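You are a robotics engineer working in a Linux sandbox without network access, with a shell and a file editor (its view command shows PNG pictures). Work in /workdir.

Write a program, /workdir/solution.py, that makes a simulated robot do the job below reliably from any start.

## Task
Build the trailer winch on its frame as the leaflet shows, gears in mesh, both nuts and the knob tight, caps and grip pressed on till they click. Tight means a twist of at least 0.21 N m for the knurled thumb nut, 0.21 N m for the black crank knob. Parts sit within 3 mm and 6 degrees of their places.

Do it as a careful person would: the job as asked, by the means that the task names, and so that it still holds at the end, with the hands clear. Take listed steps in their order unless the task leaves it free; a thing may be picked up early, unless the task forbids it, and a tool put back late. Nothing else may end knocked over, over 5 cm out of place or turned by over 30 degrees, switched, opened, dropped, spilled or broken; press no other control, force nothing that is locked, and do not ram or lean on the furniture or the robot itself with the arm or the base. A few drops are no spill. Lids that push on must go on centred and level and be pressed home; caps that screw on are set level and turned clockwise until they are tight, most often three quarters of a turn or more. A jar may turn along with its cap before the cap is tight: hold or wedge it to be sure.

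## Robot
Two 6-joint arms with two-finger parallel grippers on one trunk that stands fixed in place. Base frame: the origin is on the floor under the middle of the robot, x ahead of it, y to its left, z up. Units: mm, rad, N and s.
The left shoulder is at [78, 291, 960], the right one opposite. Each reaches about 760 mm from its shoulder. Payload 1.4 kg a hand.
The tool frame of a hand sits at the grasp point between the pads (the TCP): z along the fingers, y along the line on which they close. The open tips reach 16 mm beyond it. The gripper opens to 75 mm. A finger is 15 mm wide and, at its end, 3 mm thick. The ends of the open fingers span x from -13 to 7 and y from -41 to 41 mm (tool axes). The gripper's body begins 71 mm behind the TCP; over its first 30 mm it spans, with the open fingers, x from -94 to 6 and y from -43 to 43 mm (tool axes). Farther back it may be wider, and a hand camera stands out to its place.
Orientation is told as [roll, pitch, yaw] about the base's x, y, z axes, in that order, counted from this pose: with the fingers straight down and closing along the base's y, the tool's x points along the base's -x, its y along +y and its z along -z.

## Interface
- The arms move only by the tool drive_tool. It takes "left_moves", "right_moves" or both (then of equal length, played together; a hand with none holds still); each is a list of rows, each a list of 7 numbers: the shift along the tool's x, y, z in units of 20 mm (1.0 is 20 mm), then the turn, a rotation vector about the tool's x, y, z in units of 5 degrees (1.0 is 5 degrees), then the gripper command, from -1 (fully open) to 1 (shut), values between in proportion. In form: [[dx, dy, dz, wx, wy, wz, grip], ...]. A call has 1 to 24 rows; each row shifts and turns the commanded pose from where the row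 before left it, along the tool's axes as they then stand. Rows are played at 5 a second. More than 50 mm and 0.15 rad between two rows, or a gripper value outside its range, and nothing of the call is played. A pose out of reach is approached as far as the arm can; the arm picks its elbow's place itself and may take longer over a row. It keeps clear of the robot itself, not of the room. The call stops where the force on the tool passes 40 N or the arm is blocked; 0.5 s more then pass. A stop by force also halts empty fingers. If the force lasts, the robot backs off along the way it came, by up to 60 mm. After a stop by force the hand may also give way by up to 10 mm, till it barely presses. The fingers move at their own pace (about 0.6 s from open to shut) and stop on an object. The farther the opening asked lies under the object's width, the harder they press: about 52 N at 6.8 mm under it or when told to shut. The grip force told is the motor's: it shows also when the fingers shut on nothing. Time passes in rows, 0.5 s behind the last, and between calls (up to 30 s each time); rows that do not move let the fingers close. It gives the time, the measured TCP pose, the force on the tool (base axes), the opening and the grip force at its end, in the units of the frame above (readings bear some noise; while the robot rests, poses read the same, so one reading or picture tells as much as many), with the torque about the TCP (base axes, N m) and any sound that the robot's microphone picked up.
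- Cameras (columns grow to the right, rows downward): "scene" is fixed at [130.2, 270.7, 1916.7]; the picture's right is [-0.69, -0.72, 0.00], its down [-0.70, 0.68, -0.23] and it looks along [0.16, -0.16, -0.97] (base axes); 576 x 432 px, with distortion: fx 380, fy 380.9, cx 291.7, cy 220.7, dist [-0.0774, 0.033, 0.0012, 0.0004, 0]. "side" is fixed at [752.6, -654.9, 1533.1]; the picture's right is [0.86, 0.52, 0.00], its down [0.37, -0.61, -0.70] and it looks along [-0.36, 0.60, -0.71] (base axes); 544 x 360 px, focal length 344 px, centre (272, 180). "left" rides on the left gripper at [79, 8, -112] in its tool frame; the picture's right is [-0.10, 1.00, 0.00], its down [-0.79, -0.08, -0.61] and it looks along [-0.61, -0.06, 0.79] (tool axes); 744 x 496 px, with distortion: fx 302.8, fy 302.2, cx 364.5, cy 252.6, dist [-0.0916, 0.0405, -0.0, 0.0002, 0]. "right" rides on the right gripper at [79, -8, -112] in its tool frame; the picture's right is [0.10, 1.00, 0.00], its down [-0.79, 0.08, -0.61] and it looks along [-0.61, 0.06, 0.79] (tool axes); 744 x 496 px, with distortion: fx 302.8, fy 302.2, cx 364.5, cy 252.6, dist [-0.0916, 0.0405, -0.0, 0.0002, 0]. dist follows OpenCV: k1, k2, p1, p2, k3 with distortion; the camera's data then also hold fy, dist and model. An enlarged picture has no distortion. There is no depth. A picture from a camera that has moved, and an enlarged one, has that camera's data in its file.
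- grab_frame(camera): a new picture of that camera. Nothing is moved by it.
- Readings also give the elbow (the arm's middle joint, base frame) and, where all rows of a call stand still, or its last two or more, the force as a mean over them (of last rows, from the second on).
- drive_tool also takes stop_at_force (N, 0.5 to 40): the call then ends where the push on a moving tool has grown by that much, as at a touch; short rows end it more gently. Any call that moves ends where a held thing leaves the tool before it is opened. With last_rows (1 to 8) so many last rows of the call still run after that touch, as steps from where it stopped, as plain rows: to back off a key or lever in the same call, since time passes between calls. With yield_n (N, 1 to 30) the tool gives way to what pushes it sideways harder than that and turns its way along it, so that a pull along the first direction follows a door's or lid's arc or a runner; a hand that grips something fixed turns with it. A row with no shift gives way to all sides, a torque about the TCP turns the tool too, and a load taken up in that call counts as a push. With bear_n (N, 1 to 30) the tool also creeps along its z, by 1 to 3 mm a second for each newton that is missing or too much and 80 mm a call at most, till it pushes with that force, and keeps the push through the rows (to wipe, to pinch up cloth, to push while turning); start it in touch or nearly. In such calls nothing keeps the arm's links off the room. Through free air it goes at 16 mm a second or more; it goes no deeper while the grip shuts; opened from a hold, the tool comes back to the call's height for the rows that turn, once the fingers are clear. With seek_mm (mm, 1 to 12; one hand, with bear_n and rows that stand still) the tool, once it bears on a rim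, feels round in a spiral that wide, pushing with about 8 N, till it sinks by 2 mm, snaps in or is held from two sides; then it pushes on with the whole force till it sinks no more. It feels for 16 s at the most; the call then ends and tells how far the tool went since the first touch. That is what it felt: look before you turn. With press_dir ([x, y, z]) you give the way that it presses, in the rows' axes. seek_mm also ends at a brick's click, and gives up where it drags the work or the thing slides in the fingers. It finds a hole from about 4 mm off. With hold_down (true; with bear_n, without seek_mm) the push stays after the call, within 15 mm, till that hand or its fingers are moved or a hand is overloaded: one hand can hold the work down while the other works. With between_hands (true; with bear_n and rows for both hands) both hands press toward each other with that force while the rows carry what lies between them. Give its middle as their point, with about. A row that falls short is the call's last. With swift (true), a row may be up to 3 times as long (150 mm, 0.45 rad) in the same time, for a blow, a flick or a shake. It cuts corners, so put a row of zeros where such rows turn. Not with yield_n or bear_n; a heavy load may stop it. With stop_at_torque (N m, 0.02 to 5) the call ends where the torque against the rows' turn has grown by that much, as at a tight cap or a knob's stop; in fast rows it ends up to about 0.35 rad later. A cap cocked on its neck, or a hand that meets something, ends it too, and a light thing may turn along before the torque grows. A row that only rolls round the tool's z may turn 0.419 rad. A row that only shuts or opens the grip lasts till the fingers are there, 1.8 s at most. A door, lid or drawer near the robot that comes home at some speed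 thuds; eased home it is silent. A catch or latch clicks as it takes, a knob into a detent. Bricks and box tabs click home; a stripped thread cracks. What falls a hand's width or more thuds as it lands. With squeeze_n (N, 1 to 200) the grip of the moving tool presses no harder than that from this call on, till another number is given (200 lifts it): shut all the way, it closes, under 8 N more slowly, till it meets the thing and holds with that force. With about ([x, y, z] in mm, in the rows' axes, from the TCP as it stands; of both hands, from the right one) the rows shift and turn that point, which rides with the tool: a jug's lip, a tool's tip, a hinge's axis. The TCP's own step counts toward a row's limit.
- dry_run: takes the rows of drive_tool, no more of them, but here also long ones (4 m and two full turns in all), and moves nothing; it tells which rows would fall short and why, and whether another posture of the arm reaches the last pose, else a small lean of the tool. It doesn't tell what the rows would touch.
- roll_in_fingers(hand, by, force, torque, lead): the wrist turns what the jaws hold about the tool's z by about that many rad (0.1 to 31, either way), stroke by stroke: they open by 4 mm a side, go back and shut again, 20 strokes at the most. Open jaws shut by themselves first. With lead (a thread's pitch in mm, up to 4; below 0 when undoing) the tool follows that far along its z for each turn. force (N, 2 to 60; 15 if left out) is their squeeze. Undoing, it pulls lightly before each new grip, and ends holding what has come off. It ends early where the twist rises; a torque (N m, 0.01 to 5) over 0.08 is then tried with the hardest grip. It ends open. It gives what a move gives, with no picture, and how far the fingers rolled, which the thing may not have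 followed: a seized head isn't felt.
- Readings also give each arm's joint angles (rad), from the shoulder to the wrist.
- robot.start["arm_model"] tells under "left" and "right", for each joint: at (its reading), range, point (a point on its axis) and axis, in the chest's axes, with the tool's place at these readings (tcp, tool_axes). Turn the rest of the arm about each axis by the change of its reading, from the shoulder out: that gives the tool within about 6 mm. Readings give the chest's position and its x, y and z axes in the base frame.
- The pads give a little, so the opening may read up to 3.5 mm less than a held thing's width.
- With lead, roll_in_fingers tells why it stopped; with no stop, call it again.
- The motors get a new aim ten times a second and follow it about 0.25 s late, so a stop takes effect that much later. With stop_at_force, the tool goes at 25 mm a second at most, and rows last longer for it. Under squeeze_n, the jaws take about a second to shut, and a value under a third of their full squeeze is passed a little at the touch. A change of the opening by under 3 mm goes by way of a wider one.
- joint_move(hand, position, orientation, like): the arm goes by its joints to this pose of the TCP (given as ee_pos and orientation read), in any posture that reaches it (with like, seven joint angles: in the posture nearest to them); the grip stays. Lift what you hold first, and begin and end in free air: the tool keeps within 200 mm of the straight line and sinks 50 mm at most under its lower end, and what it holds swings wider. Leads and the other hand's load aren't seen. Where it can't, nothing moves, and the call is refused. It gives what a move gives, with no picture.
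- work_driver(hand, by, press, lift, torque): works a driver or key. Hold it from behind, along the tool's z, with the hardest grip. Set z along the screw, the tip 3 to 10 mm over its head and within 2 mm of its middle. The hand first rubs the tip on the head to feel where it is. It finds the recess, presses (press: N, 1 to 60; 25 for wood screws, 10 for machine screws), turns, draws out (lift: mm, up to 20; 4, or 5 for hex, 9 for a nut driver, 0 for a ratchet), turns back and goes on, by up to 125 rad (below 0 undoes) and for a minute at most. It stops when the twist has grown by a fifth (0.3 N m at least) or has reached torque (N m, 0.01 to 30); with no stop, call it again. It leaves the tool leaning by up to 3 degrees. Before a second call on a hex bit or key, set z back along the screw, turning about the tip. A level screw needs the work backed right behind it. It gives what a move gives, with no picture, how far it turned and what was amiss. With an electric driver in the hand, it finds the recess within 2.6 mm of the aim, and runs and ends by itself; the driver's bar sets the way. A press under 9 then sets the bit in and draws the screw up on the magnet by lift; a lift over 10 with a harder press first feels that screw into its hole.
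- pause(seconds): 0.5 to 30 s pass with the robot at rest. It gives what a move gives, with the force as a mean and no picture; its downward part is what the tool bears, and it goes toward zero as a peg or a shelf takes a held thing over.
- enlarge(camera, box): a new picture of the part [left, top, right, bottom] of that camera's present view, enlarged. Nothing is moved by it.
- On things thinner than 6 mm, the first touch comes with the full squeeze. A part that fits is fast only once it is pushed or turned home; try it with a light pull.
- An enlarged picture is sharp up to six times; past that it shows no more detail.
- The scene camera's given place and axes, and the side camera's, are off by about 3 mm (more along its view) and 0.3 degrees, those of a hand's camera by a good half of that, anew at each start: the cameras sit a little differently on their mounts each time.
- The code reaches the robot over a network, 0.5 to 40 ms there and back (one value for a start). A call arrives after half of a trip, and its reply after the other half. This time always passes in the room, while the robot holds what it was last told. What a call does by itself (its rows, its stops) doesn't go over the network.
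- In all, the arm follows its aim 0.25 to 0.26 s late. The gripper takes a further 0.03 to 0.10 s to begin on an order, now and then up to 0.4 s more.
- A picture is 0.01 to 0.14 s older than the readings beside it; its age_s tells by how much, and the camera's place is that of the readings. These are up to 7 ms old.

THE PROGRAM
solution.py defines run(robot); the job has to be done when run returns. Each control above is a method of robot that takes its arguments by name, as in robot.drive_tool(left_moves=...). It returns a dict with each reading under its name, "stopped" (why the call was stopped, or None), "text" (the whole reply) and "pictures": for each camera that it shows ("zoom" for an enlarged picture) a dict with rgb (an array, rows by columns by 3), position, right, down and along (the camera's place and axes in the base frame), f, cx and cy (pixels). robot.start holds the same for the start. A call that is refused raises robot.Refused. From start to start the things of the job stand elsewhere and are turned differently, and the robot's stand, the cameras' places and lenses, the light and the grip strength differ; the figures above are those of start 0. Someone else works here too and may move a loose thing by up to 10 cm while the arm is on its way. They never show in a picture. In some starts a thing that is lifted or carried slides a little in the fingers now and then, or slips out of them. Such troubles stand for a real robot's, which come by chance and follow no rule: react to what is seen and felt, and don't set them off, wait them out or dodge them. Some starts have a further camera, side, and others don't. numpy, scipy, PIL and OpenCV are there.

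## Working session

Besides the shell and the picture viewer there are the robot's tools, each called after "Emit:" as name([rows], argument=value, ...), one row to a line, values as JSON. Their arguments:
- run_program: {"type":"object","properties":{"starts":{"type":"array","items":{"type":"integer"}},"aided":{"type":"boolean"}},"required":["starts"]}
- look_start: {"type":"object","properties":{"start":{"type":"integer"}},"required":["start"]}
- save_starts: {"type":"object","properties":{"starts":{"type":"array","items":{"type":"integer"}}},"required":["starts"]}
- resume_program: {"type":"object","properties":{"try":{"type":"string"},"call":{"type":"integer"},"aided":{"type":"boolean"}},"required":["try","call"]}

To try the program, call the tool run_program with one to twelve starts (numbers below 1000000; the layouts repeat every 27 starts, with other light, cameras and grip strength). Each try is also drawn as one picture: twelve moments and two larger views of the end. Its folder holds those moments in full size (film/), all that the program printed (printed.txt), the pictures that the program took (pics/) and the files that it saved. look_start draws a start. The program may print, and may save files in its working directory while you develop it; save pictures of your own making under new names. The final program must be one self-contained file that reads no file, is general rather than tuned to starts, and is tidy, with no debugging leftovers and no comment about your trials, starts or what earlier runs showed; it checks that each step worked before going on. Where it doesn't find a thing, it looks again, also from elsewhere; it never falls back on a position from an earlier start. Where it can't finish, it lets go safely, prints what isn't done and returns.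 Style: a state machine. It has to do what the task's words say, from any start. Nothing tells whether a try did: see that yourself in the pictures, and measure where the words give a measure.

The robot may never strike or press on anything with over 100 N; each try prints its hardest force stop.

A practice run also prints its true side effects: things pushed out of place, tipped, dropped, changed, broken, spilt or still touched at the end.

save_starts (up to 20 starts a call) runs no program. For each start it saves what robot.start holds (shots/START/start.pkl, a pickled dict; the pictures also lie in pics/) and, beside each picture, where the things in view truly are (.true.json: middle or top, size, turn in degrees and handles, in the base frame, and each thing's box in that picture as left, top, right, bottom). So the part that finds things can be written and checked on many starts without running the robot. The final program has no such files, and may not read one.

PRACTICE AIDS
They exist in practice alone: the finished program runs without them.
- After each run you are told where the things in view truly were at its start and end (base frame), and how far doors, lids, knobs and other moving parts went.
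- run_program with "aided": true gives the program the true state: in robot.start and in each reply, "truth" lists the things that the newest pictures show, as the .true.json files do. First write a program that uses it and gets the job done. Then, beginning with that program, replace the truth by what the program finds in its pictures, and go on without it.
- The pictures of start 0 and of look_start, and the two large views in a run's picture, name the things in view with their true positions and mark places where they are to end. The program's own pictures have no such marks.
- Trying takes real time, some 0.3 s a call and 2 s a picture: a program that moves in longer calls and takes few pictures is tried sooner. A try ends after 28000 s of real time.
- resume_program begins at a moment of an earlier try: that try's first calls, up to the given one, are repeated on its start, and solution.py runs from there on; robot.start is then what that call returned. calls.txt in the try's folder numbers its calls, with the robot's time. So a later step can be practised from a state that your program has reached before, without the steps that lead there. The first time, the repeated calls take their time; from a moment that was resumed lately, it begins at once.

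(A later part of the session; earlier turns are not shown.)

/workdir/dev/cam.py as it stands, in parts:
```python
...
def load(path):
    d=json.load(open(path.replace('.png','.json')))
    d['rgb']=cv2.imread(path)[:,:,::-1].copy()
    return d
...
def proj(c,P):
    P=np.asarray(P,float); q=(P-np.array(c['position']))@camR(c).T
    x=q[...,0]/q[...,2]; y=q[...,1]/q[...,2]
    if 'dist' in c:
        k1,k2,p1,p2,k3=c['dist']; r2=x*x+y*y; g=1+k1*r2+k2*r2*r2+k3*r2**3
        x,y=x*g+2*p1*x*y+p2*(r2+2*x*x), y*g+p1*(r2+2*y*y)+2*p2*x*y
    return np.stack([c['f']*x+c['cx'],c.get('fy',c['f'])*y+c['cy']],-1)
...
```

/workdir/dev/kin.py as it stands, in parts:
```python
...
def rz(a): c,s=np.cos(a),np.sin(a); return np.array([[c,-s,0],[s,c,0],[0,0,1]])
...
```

Emit:
run_program(starts=[0,1,2,3], aided=true)

```text
start 0: the program ran to its end; ended at 331 s after 213 calls; force stops 0; side effects: none; picture: runs/008_start0/film.png
truly, at the start (base frame, mm): nylon thrust washer middle [337.0, 473.0, 760.0], turned -88.0 degrees; nylon thrust washer middle [338.0, 417.0, 760.0], turned -88.0 degrees; geared strap drum middle [599.0, 124.0, 765.0], turned -6.0 degrees; drum cheek middle [596.0, 285.0, 746.0], turned -173.0 degrees; pinion shaft middle [559.0, -45.0, 809.0], turned -128.0 degrees; ratchet ring middle [322.0, 553.0, 745.0], turned -22.0 degrees; red pawl middle [623.0, -127.0, 745.0], turned 139.0 degrees; spacer tube middle [362.0, 1.0, 775.0], turned -31.0 degrees; spacer tube middle [401.0, -257.0, 775.0], turned 161.0 degrees; upper side plate middle [442.0, 514.0, 756.0], turned -78.0 degrees; bronze bush middle [365.0, 255.0, 746.0], turned 122.0 degrees; winch crank middle [493.0, -198.0, 765.0], turned -69.0 degrees; knurled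 thumb nut middle [433.0, -45.0, 747.0], turned -30.0 degrees; knurled thumb nut middle [636.0, 4.0, 747.0], turned 112.0 degrees; black crank knob middle [553.0, -373.0, 748.0], turned 40.0 degrees; yellow pawl cap middle [442.0, -303.0, 746.0], turned -103.0 degrees
truly, at the end (base frame, mm): nylon thrust washer middle [337.0, 473.0, 760.0], turned -88.0 degrees; nylon thrust washer middle [338.0, 417.0, 760.0], turned -88.0 degrees; geared strap drum middle [599.0, 124.0, 765.0], turned -6.0 degrees; drum cheek middle [596.0, 285.0, 746.0], turned -173.0 degrees; pinion shaft middle [559.0, -45.0, 809.0], turned -128.0 degrees; ratchet ring middle [322.0, 553.0, 745.0], turned -22.0 degrees; red pawl middle [623.0, -127.0, 745.0], turned 139.0 degrees; spacer tube middle [362.0, 1.0, 775.0], turned -31.0 degrees; spacer tube middle [401.0, -257.0, 775.0], turned 161.0 degrees; upper side plate middle [442.0, 514.0, 756.0], turned -78.0 degrees; bronze bush middle [365.0, 255.0, 746.0], turned 122.0 degrees; winch crank middle [493.0, -198.0, 765.0], turned -69.0 degrees; knurled thumb nut middle [433.0, -45.0, 747.0], turned -30.0 degrees; knurled thumb nut middle [636.0, 4.0, 747.0], turned 112.0 degrees; black crank knob middle [553.0, -373.0, 748.0], turned 40.0 degrees; yellow pawl cap middle [442.0, -303.0, 746.0], turned -103.0 degrees

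start 1: the program ran to its end; ended at 320 s after 212 calls; force stops 0; side effects: none; picture: runs/008_start1/film.png
truly, at the start (base frame, mm): nylon thrust washer middle [352.0, 271.0, 760.0], turned -95.0 degrees; nylon thrust washer middle [347.0, 215.0, 760.0], turned -95.0 degrees; geared strap drum middle [343.0, 65.0, 765.0], turned -62.0 degrees; drum cheek middle [681.0, 391.0, 746.0], turned 65.0 degrees; pinion shaft middle [511.0, -220.0, 809.0], turned -80.0 degrees; ratchet ring middle [375.0, 466.0, 745.0], turned 110.0 degrees; red pawl middle [585.0, -145.0, 745.0], turned 159.0 degrees; spacer tube middle [328.0, -44.0, 775.0], turned -157.0 degrees; spacer tube middle [558.0, -380.0, 775.0], turned -124.0 degrees; upper side plate middle [453.0, 294.0, 756.0], turned -80.0 degrees; bronze bush middle [358.0, 385.0, 746.0], turned -43.0 degrees; winch crank middle [381.0, -380.0, 765.0], turned 151.0 degrees; knurled thumb nut middle [446.0, -255.0, 747.0], turned 63.0 degrees; knurled thumb nut middle [616.0, -388.0, 747.0], turned -17.0 degrees; black crank knob middle [626.0, -233.0, 748.0], turned 72.0 degrees; yellow pawl cap middle [385.0, -451.0, 746.0], turned -26.0 degrees
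truly, at the end (base frame, mm): nylon thrust washer middle [352.0, 271.0, 760.0], turned -95.0 degrees; nylon thrust washer middle [347.0, 215.0, 760.0], turned -95.0 degrees; geared strap drum middle [343.0, 65.0, 765.0], turned -62.0 degrees; drum cheek middle [681.0, 391.0, 746.0], turned 65.0 degrees; pinion shaft middle [511.0, -220.0, 809.0], turned -80.0 degrees; ratchet ring middle [375.0, 466.0, 745.0], turned 110.0 degrees; red pawl middle [585.0, -145.0, 745.0], turned 159.0 degrees; spacer tube middle [328.0, -44.0, 775.0], turned -157.0 degrees; spacer tube middle [558.0, -380.0, 775.0], turned -124.0 degrees; upper side plate middle [453.0, 294.0, 756.0], turned -80.0 degrees; bronze bush middle [358.0, 385.0, 746.0], turned -43.0 degrees; winch crank middle [381.0, -380.0, 765.0], turned 151.0 degrees; knurled thumb nut middle [446.0, -255.0, 747.0], turned 63.0 degrees; knurled thumb nut middle [616.0, -388.0, 747.0], turned -17.0 degrees; black crank knob middle [626.0, -233.0, 748.0], turned 72.0 degrees; yellow pawl cap middle [385.0, -451.0, 746.0], turned -26.0 degrees

start 2: the program ran to its end; ended at 318 s after 212 calls; force stops 0; side effects: none; picture: runs/008_start2/film.png
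truly, at the start (base frame, mm): nylon thrust washer middle [319.0, 336.0, 760.0], turned -114.0 degrees; nylon thrust washer middle [297.0, 285.0, 760.0], turned -114.0 degrees; geared strap drum middle [299.0, 80.0, 765.0], turned -43.0 degrees; drum cheek middle [602.0, 244.0, 746.0], turned 99.0 degrees; pinion shaft middle [488.0, -184.0, 809.0], turned -80.0 degrees; ratchet ring middle [269.0, 429.0, 745.0], turned 118.0 degrees; red pawl middle [576.0, -211.0, 745.0], turned -48.0 degrees; spacer tube middle [429.0, -391.0, 775.0], turned -121.0 degrees; spacer tube middle [615.0, -331.0, 775.0], turned 117.0 degrees; upper side plate middle [417.0, 343.0, 756.0], turned -103.0 degrees; bronze bush middle [361.0, 545.0, 746.0], turned 120.0 degrees; winch crank middle [376.0, -228.0, 765.0], turned -68.0 degrees; knurled thumb nut middle [529.0, -78.0, 747.0], turned -178.0 degrees; knurled thumb nut middle [441.0, -340.0, 747.0], turned -167.0 degrees; black crank knob middle [546.0, -370.0, 748.0], turned 76.0 degrees; yellow pawl cap middle [573.0, -481.0, 746.0], turned -137.0 degrees
truly, at the end (base frame, mm): nylon thrust washer middle [319.0, 336.0, 760.0], turned -114.0 degrees; nylon thrust washer middle [297.0, 285.0, 760.0], turned -114.0 degrees; geared strap drum middle [299.0, 80.0, 765.0], turned -43.0 degrees; drum cheek middle [602.0, 244.0, 746.0], turned 99.0 degrees; pinion shaft middle [488.0, -184.0, 809.0], turned -80.0 degrees; ratchet ring middle [269.0, 429.0, 745.0], turned 118.0 degrees; red pawl middle [576.0, -211.0, 745.0], turned -48.0 degrees; spacer tube middle [429.0, -391.0, 775.0], turned -121.0 degrees; spacer tube middle [615.0, -331.0, 775.0], turned 117.0 degrees; upper side plate middle [417.0, 343.0, 756.0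], turned -103.0 degrees; bronze bush middle [361.0, 545.0, 746.0], turned 120.0 degrees; winch crank middle [376.0, -228.0, 765.0], turned -68.0 degrees; knurled thumb nut middle [529.0, -78.0, 747.0], turned -178.0 degrees; knurled thumb nut middle [441.0, -340.0, 747.0], turned -167.0 degrees; black crank knob middle [546.0, -370.0, 748.0], turned 76.0 degrees; yellow pawl cap middle [573.0, -481.0, 746.0], turned -137.0 degrees

start 3: the program ran to its end; ended at 316 s after 212 calls; force stops 0; side effects: none; picture: runs/008_start3/film.png
truly, at the start (base frame, mm): nylon thrust washer middle [324.0, 256.0, 760.0], turned -79.0 degrees; nylon thrust washer middle [335.0, 201.0, 760.0], turned -79.0 degrees; geared strap drum middle [602.0, 155.0, 765.0], turned -7.0 degrees; drum cheek middle [620.0, 336.0, 746.0], turned 115.0 degrees; pinion shaft middle [523.0, -190.0, 809.0], turned -121.0 degrees; ratchet ring middle [326.0, 85.0, 745.0], turned -18.0 degrees; red pawl middle [418.0, -336.0, 745.0], turned 147.0 degrees; spacer tube middle [373.0, -7.0, 775.0], turned 81.0 degrees; spacer tube middle [366.0, -311.0, 775.0], turned 1.0 degrees; upper side plate middle [422.0, 372.0, 756.0], turned -92.0 degrees; bronze bush middle [349.0, 470.0, 746.0], turned -128.0 degrees; winch crank middle [404.0, -188.0, 765.0], turned 97.0 degrees; knurled thumb nut middle [602.0, -154.0, 747.0], turned 162.0 degrees; knurled thumb nut middle [572.0, -279.0, 747.0], turned 117.0 degrees; black crank knob middle [512.0, -323.0, 748.0], turned -123.0 degrees; yellow pawl cap middle [461.0, -187.0, 746.0], turned -99.0 degrees
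truly, at the end (base frame, mm): nylon thrust washer middle [324.0, 256.0, 760.0], turned -79.0 degrees; nylon thrust washer middle [335.0, 201.0, 760.0], turned -79.0 degrees; geared strap drum middle [602.0, 155.0, 765.0], turned -7.0 degrees; drum cheek middle [620.0, 336.0, 746.0], turned 115.0 degrees; pinion shaft middle [523.0, -190.0, 809.0], turned -121.0 degrees; ratchet ring middle [326.0, 85.0, 745.0], turned -18.0 degrees; red pawl middle [418.0, -336.0, 745.0], turned 147.0 degrees; spacer tube middle [373.0, -7.0, 775.0], turned 81.0 degrees; spacer tube middle [366.0, -311.0, 775.0], turned 1.0 degrees; upper side plate middle [422.0, 372.0, 756.0], turned -92.0 degrees; bronze bush middle [349.0, 470.0, 746.0], turned -128.0 degrees; winch crank middle [404.0, -188.0, 765.0], turned 97.0 degrees; knurled thumb nut middle [602.0, -154.0, 747.0], turned 162.0 degrees; knurled thumb nut middle [572.0, -279.0, 747.0], turned 117.0 degrees; black crank knob middle [512.0, -323.0, 748.0], turned -123.0 degrees; yellow pawl cap middle [461.0, -187.0, 746.0], turned -99.0 degrees
```

```bash
cd /workdir; cat > dev/sheet.py <<'E'
import sys,cv2,numpy as np,os
def sheet(ims,out,cols=3,w=600,labels=None):
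    T=[]
    for i,im in enumerate(ims):
        lab=labels[i] if labels else ''
        if isinstance(im,str): lab=lab or os.path.basename(im); im=cv2.imread(im)
        h=int(w*2/3); s=min(w/im.shape[1],h/im.shape[0]); r=cv2.resize(im,None,fx=s,fy=s,interpolation=cv2.INTER_AREA if s<1 else cv2.INTER_CUBIC)[:h,:w]
        t=np.zeros((h,w,3),np.uint8); t[:r.shape[0],:r.shape[1]]=r; cv2.putText(t,lab,(4,16),0,0.5,(0,255,255),1); T.append(t)
    while len(T)%cols: T.append(T[0]*0)
    cv2.imwrite(out,np.vstack([np.hstack(T[i:i+cols]) for i in range(0,len(T),cols)]))
if __name__=='__main__':
    sheet(sys.argv[4:],sys.argv[1],int(sys.argv[2]),int(sys.argv[3]))
E
ls runs/008_start2/pics/*zoom.png | sed 's/.*\///; s/_zoom.png//' | tr '\n' ' '; python3 dev/sheet.py view/a.png 4 450 runs/008_start2/pics/003_scene.png $(ls runs/008_start2/pics/*zoom.png | head -16 | grep -v 012); df -h /workdir; du -sh runs
```

```text
005 006 007 008 009 010 011 012 013 014 015 016 017 018 019 020 025 029 033 037 041 044 048 052 055 059 063 067 071 075 078 082 086 089 093 097 100 104 108 111 115 119 122 126 129 133 139 143 146 150 153 156 160 163 167 170 174 177 180 184 187 190 194 197 200 204 207 210 214 217 220 223 227 230 233 237 240 243 246 Filesystem      Size  Used Avail Use% Mounted on
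/dev/vda        252G  1.8G   80G   3% /
218M	runs[ WARN:0@0.007] global loadsave.cpp:275 findDecoder imread_('runs/008_start2/pics/003_scene.png'): can't open/read file: check file path/integrity
Traceback (most recent call last):
  File "/workdir/dev/sheet.py", line 12, in <module>
    sheet(sys.argv[4:],sys.argv[1],int(sys.argv[2]),int(sys.argv[3]))
    ~~~~~^^^^^^^^^^^^^^^^^^^^^^^^^^^^^^^^^^^^^^^^^^^^^^^^^^^^^^^^^^^^
  File "/workdir/dev/sheet.py", line 7, in sheet
    h=int(w*2/3); s=min(w/im.shape[1],h/im.shape[0]); r=cv2.resize(im,None,fx=s,fy=s,interpolation=cv2.INTER_AREA if s<1 else cv2.INTER_CUBIC)[:h,:w]
                          ^^^^^^^^
AttributeError: 'NoneType' object has no attribute 'shape'
```

View /workdir/view/a.png

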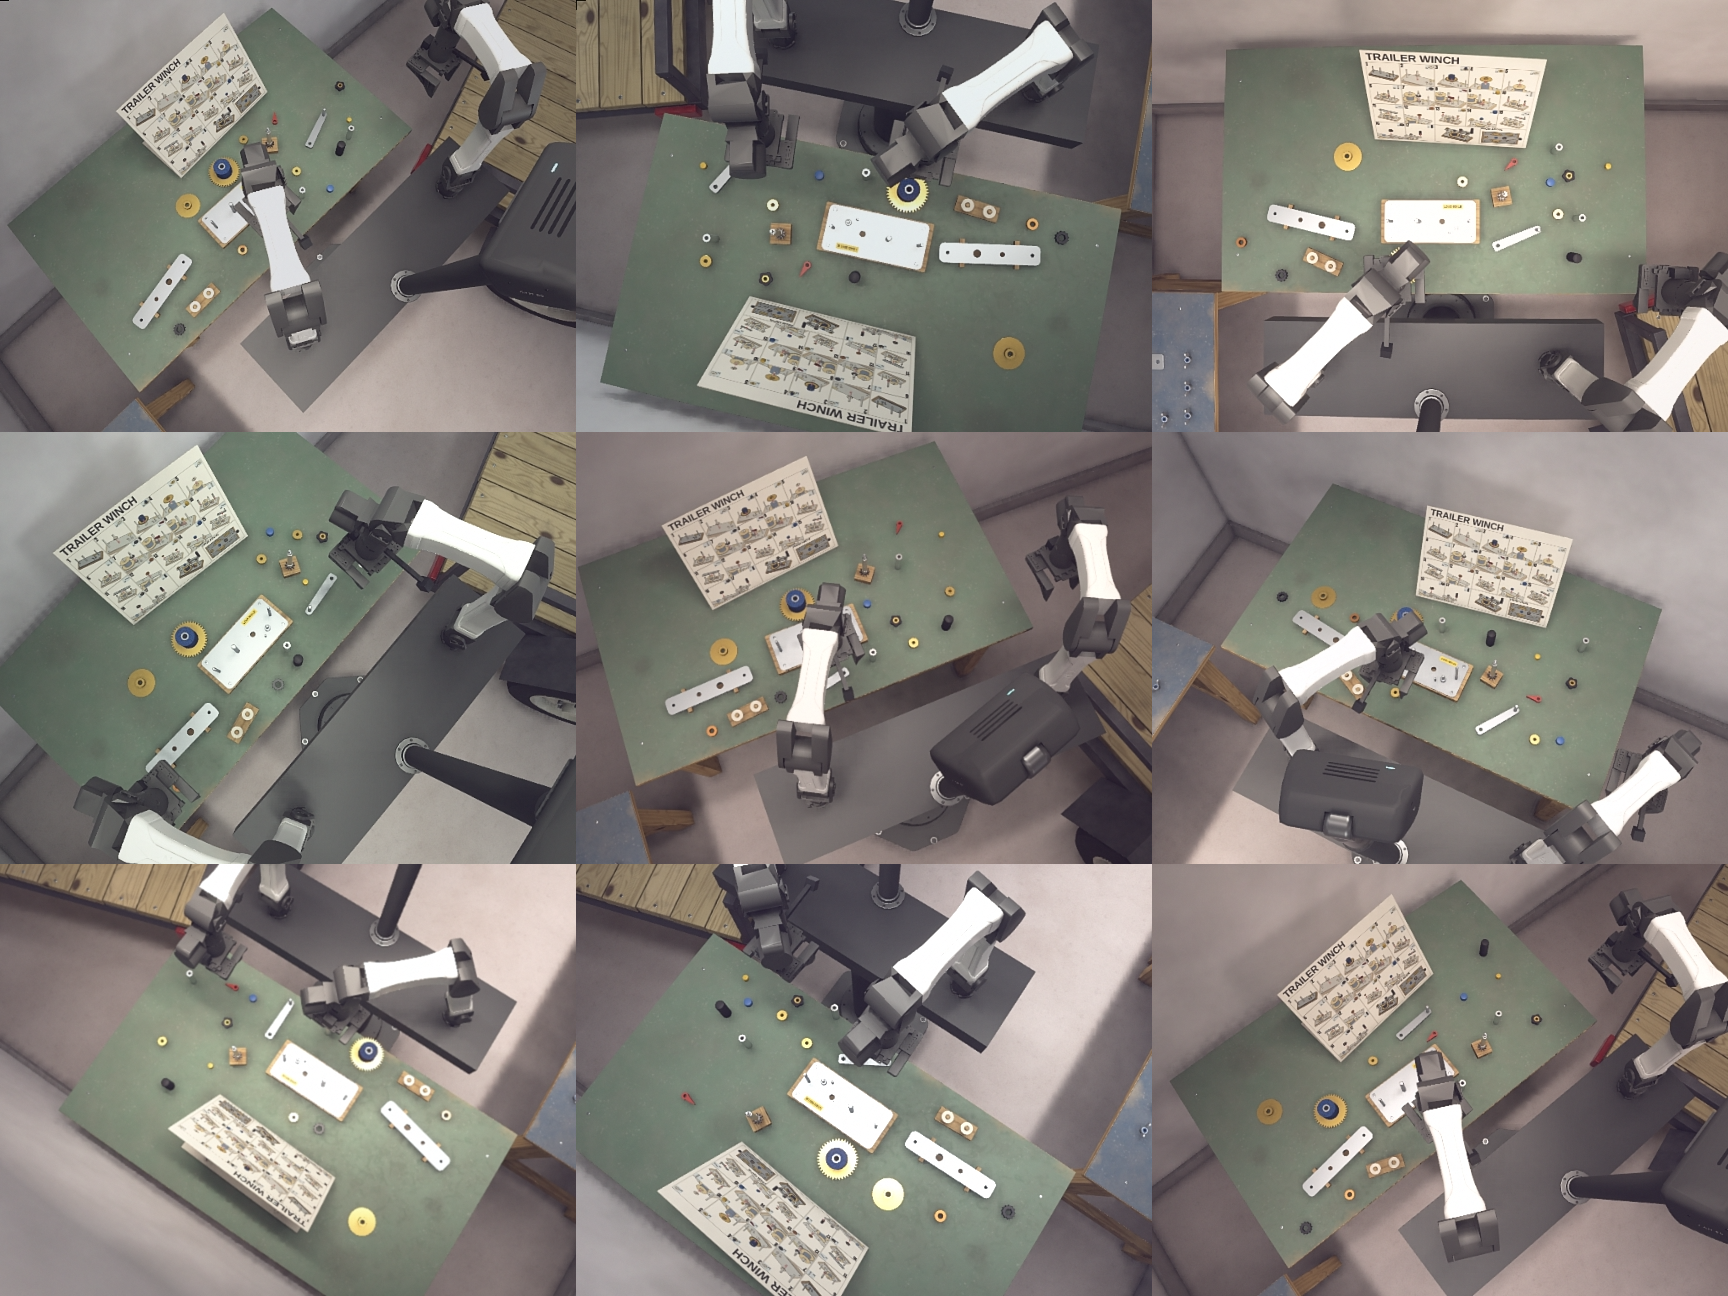

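```bash
cd /workdir; P=runs/008_start2/pics; python3 dev/sheet.py view/b.png 3 600 $P/004_scene.png $P/{005,006,007,009,010,011,014,016}_zoom.png
```

```text
(no output)
```

View /workdir/view/b.png

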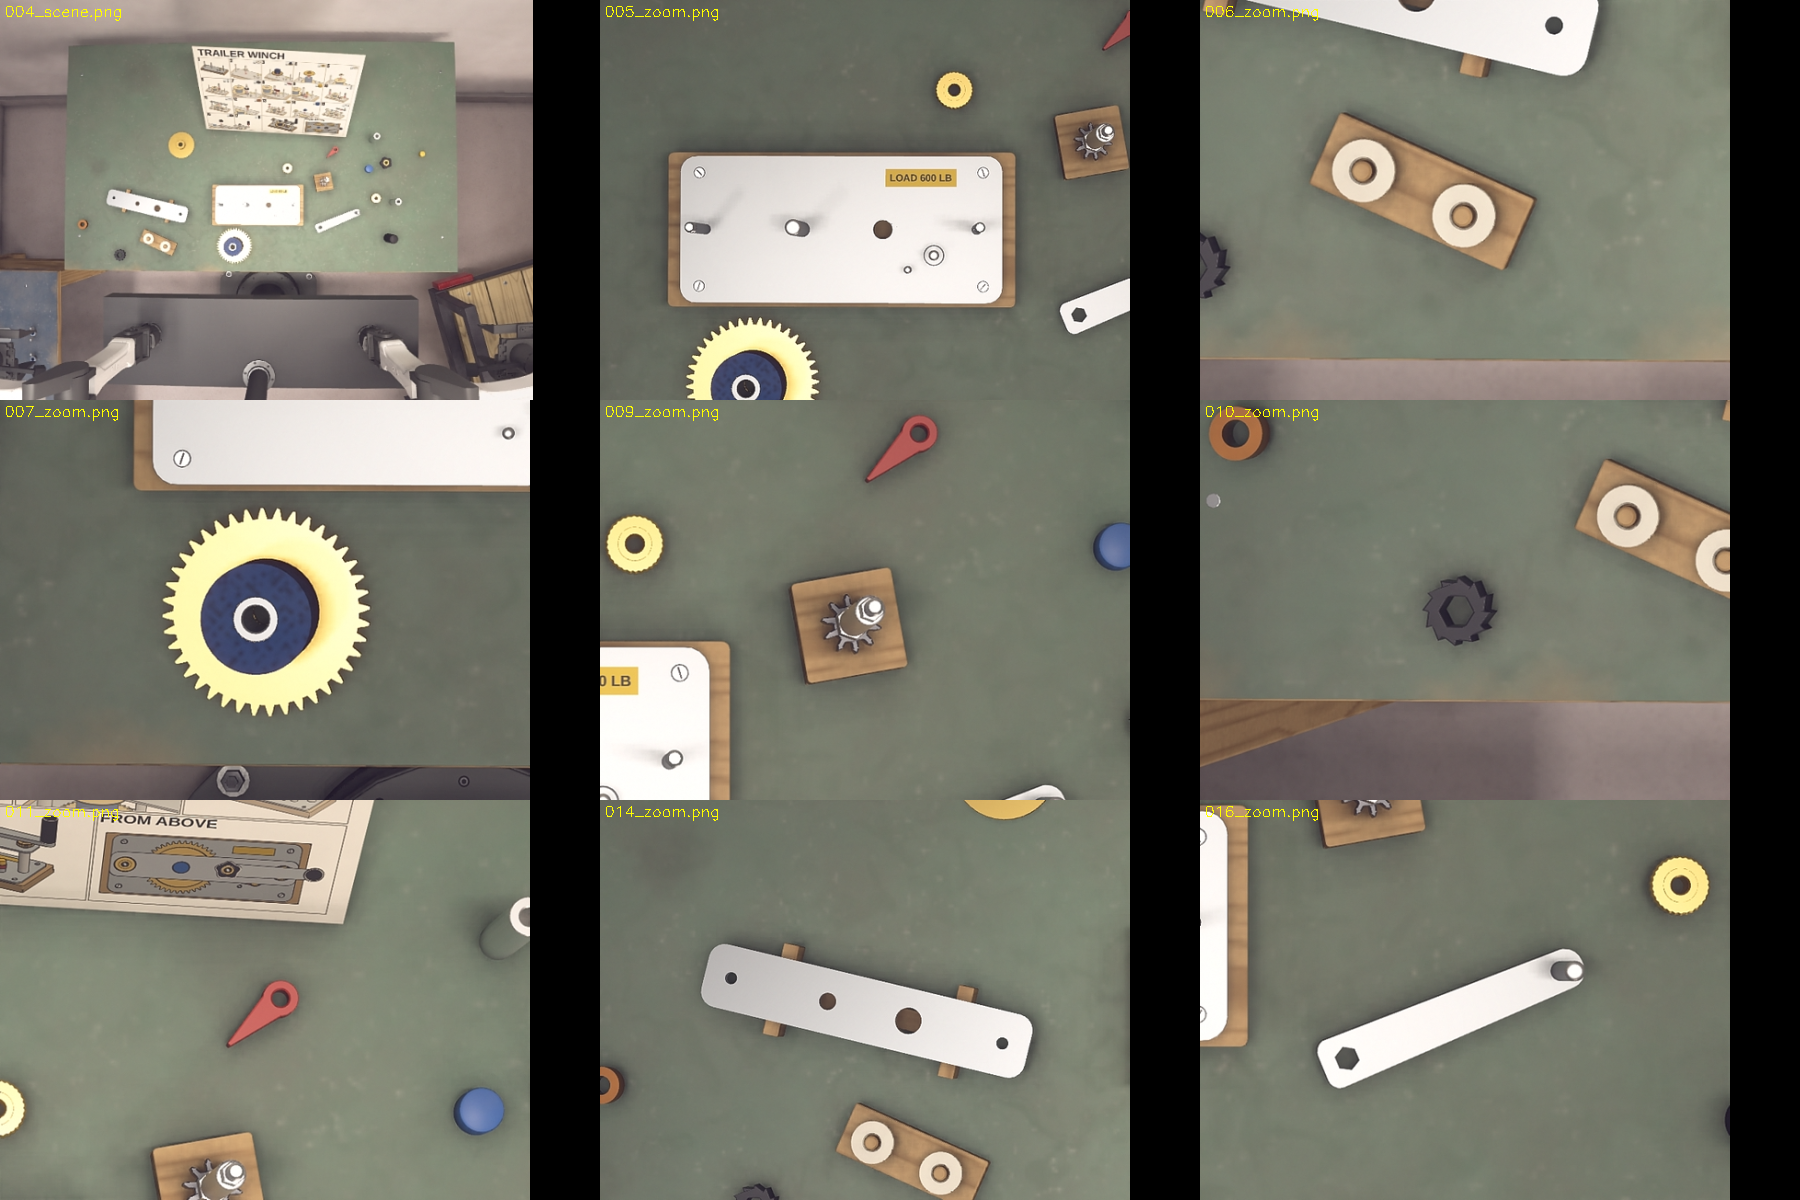

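```bash
cd /workdir; P=runs/008_start2/pics; python3 dev/sheet.py view/b.png 4 480 $P/{111,115,119,122,126,129,133,220,223,227,230,233,237,240,243,246}_zoom.png; python3 dev/sheet.py view/c.png 3 600 $P/{025,029,033,037,041,044}_zoom.png
```

```text
(no output)
```

View /workdir/view/b.png

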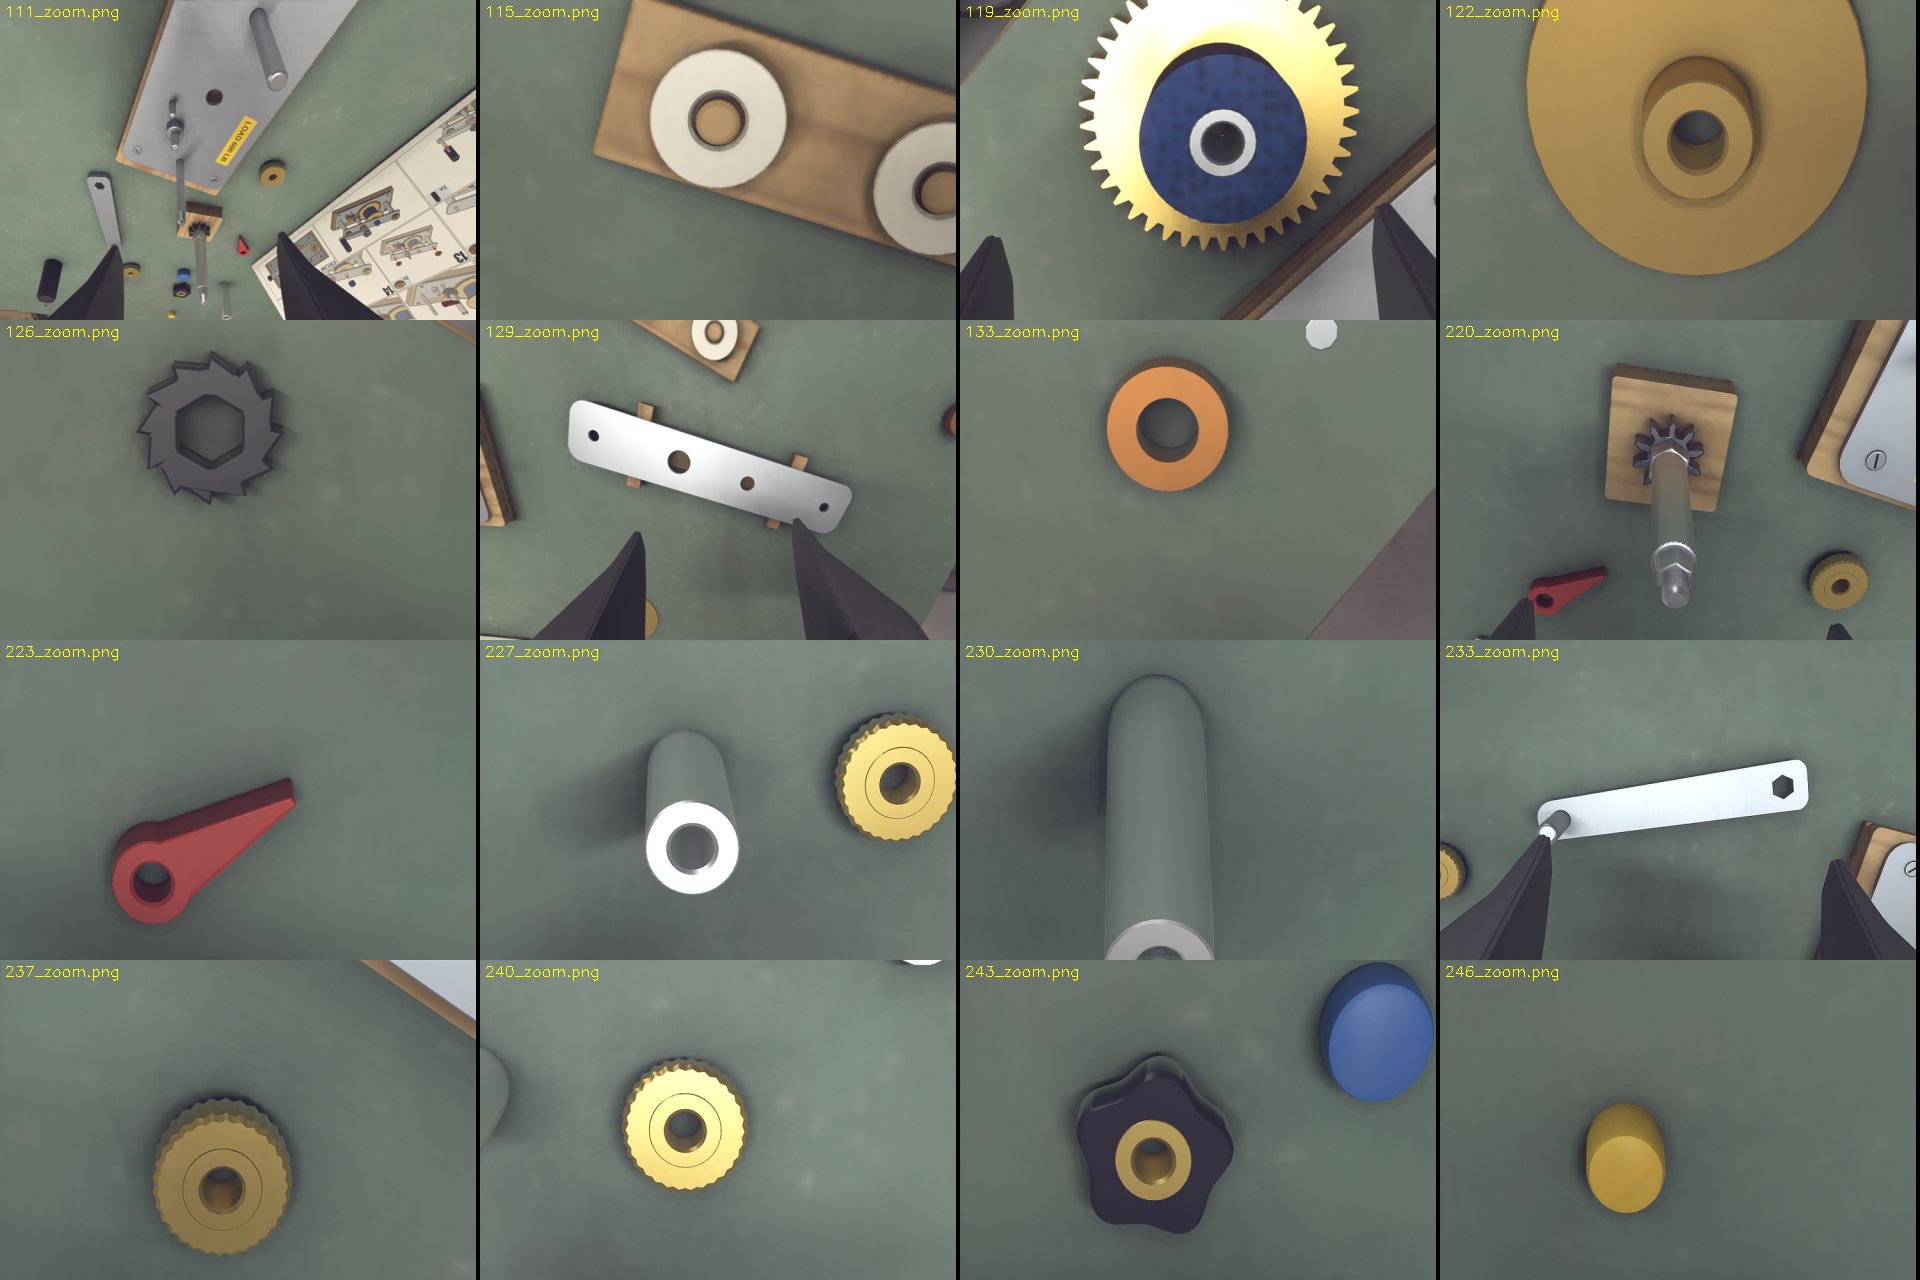

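View /workdir/view/c.png

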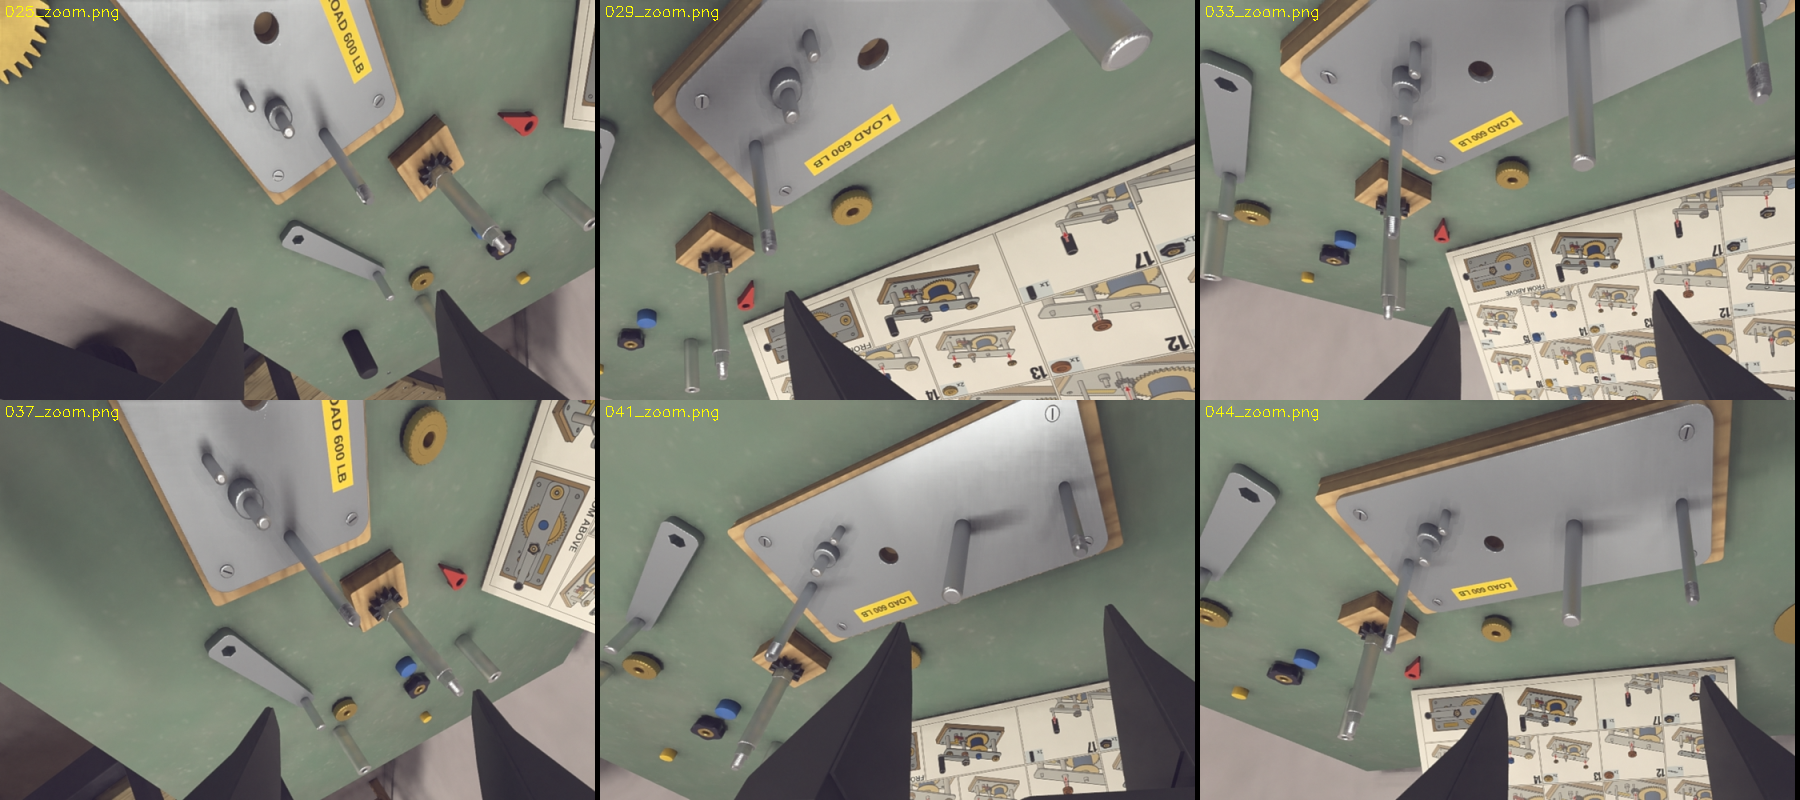

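```bash
cd /workdir; cat > dev/ortho.py <<'E'
from cam import *
from kin import rz
def ortho(c,ctr,yaw,z,half,res,grid=10):
    u=np.arange(-half[0],half[0],1/res); v=np.arange(half[1],-half[1],-1/res)
    U,V=np.meshgrid(u,v); P=np.stack([U,V,0*U],-1)@rz(np.radians(yaw)).T+[ctr[0],ctr[1],z]
    uv=(proj(c,P)-0.5).astype(np.float32); im=cv2.remap(c['rgb'][:,:,::-1],uv[...,0],uv[...,1],cv2.INTER_CUBIC)
    for a in np.arange(-(half[0]//grid)*grid,half[0],grid):
        for b in np.arange(-(half[1]//grid)*grid,half[1],grid):
            cv2.drawMarker(im,(int(round((a+half[0])*res)),int(round((half[1]-b)*res))),(0,0,255) if a%50 or b%50 else (255,0,0),cv2.MARKER_CROSS,4 if a or b else 14)
    return im
E
python3 - <<'E'
import sys; sys.path.insert(0,'dev')
from ortho import *
P='runs/008_start2/pics/%03d_zoom.png'
a=ortho(load(P%5),(414.7,14.3),-90,762,(150,70),6)
b=ortho(load(P%14),(417,343),-103,758,(150,40),6)
c=ortho(load(P%16),(376,-228),-68,748,(80,25),6)
d=ortho(load(P%6),(308,310.5),-114,759,(70,25),6)
cv2.imwrite('view/b.png',np.vstack([a,b,np.hstack([c,d])]))
E
```

```text
(no output)
```

View /workdir/view/b.png

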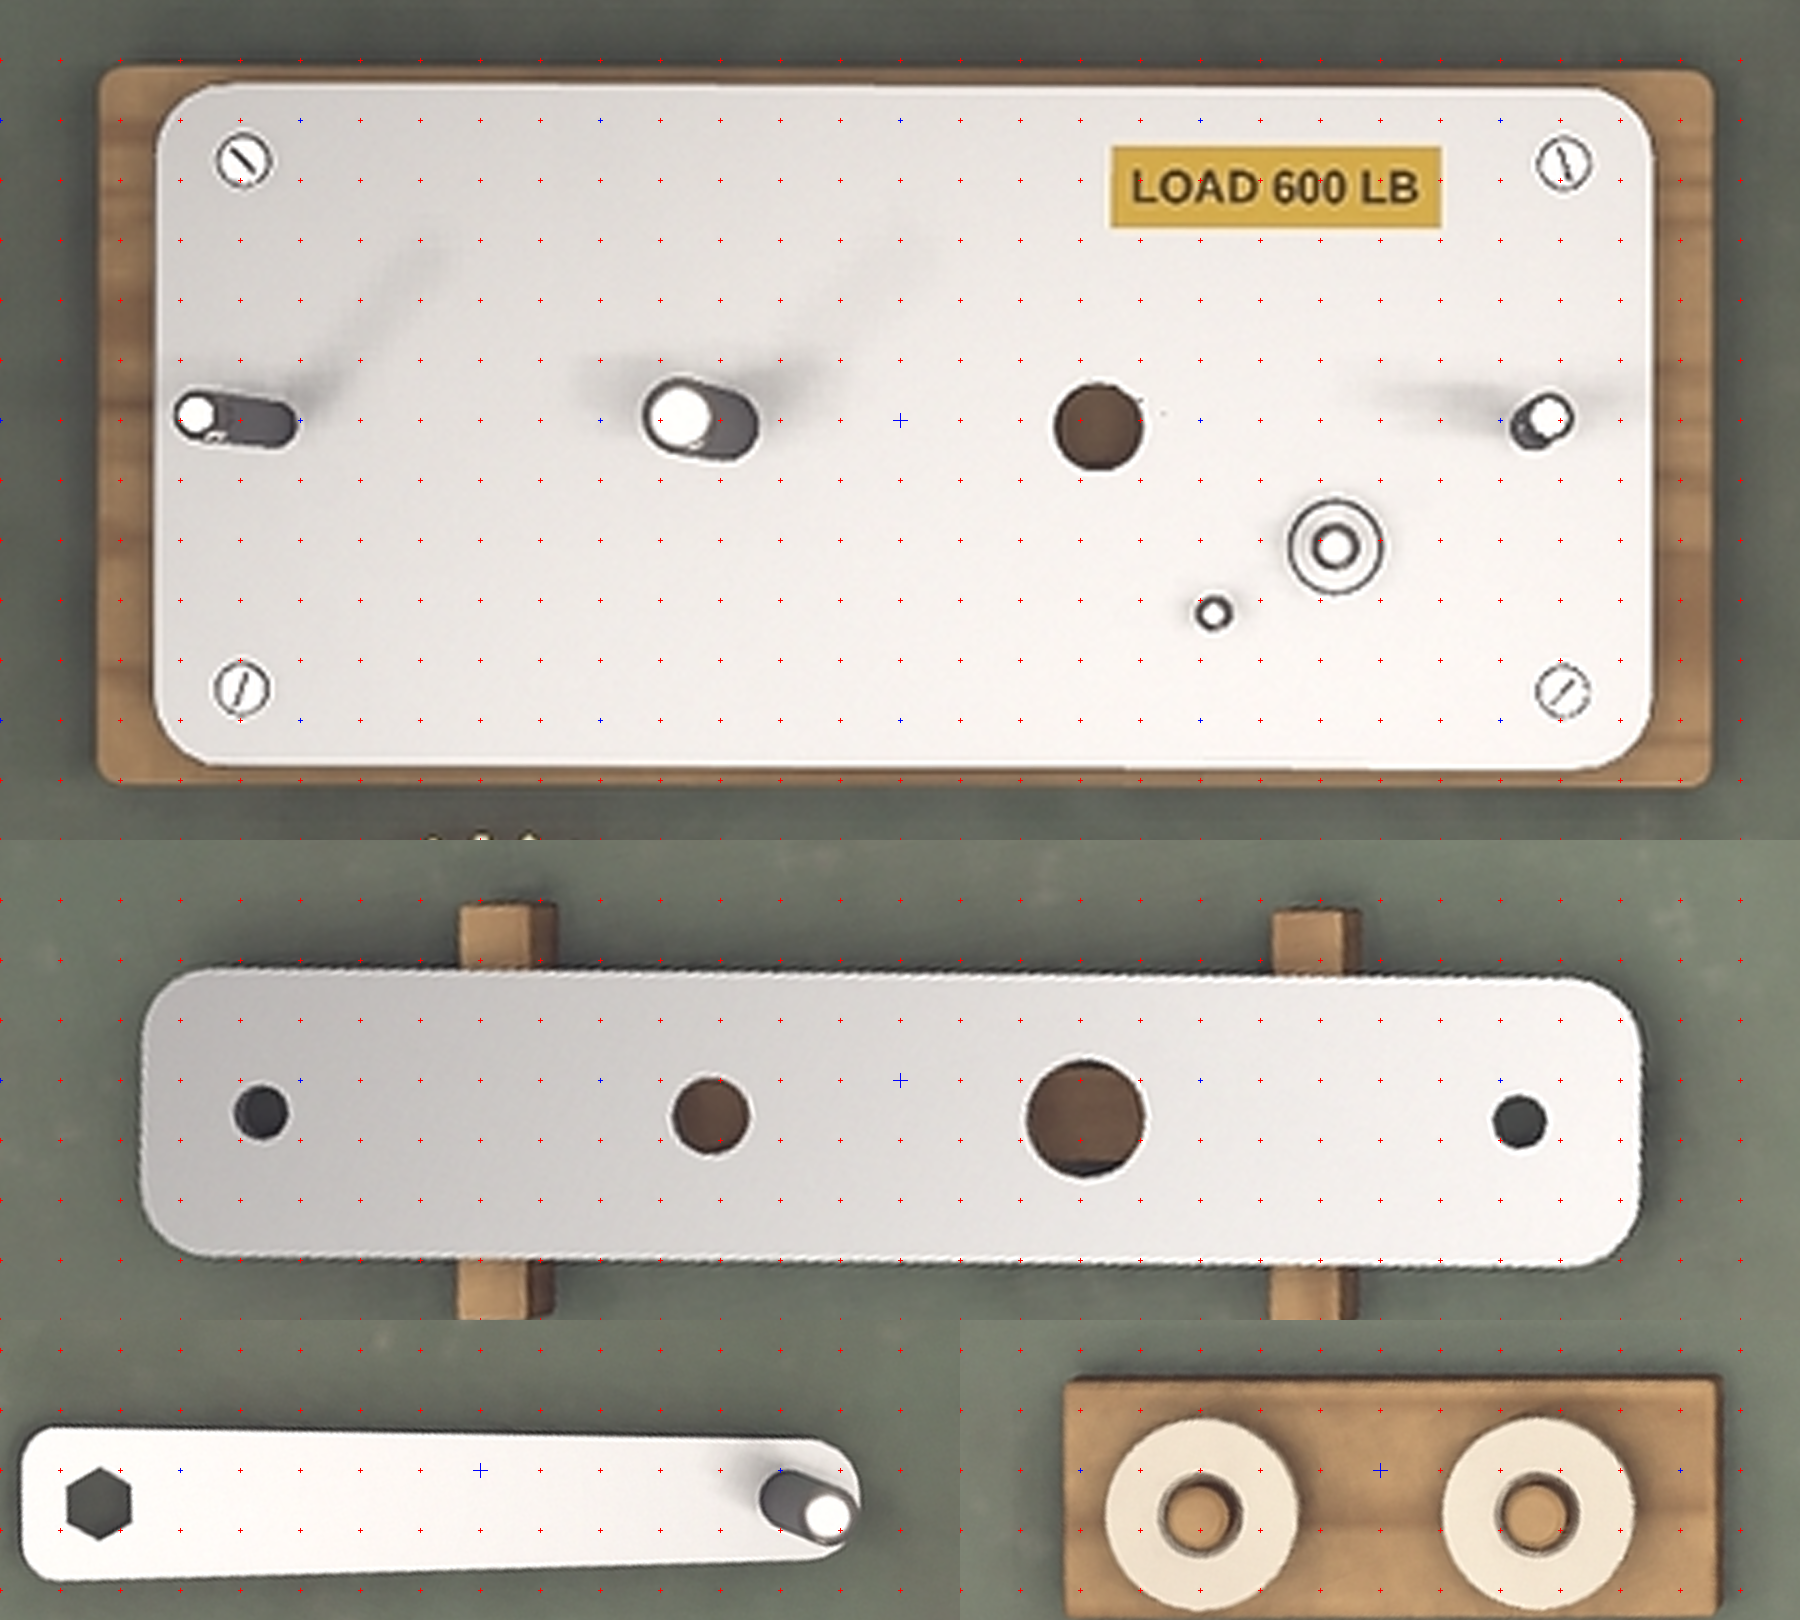

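```bash
cd /workdir; python3 - <<'E'
import sys; sys.path.insert(0,'dev')
from ortho import *
P='runs/008_start2/pics/%03d_zoom.png'
T=json.load(open('shots/2/pics/000_scene.true.json'))['things']
off=np.array([-5.5,1.])
L=[]
for i in (4,5,6,10,12,14,15):
    t=T[i]; L.append(ortho(load(P%(5+i)),np.array(t['centre'][:2])+off,t['yaw'],t['foot_top_z'][1] if i!=4 else 770,(30,25),8))
c=load(P%19)
L.append(ortho(c,(528,-322),0,755,(30,25),8))
cv2.imwrite('view/b.png',np.vstack([np.hstack(L[:4]),np.hstack(L[4:])]))
E
P=runs/008_start0/pics; ls $P | tail -24 | grep png | tr '\n' ' '
```

```text
211_zoom.png 215_zoom.png 218_zoom.png 221_zoom.png 224_zoom.png 228_zoom.png 231_zoom.png 234_zoom.png 237_zoom.png 241_zoom.png 244_zoom.png 247_zoom.png 
```

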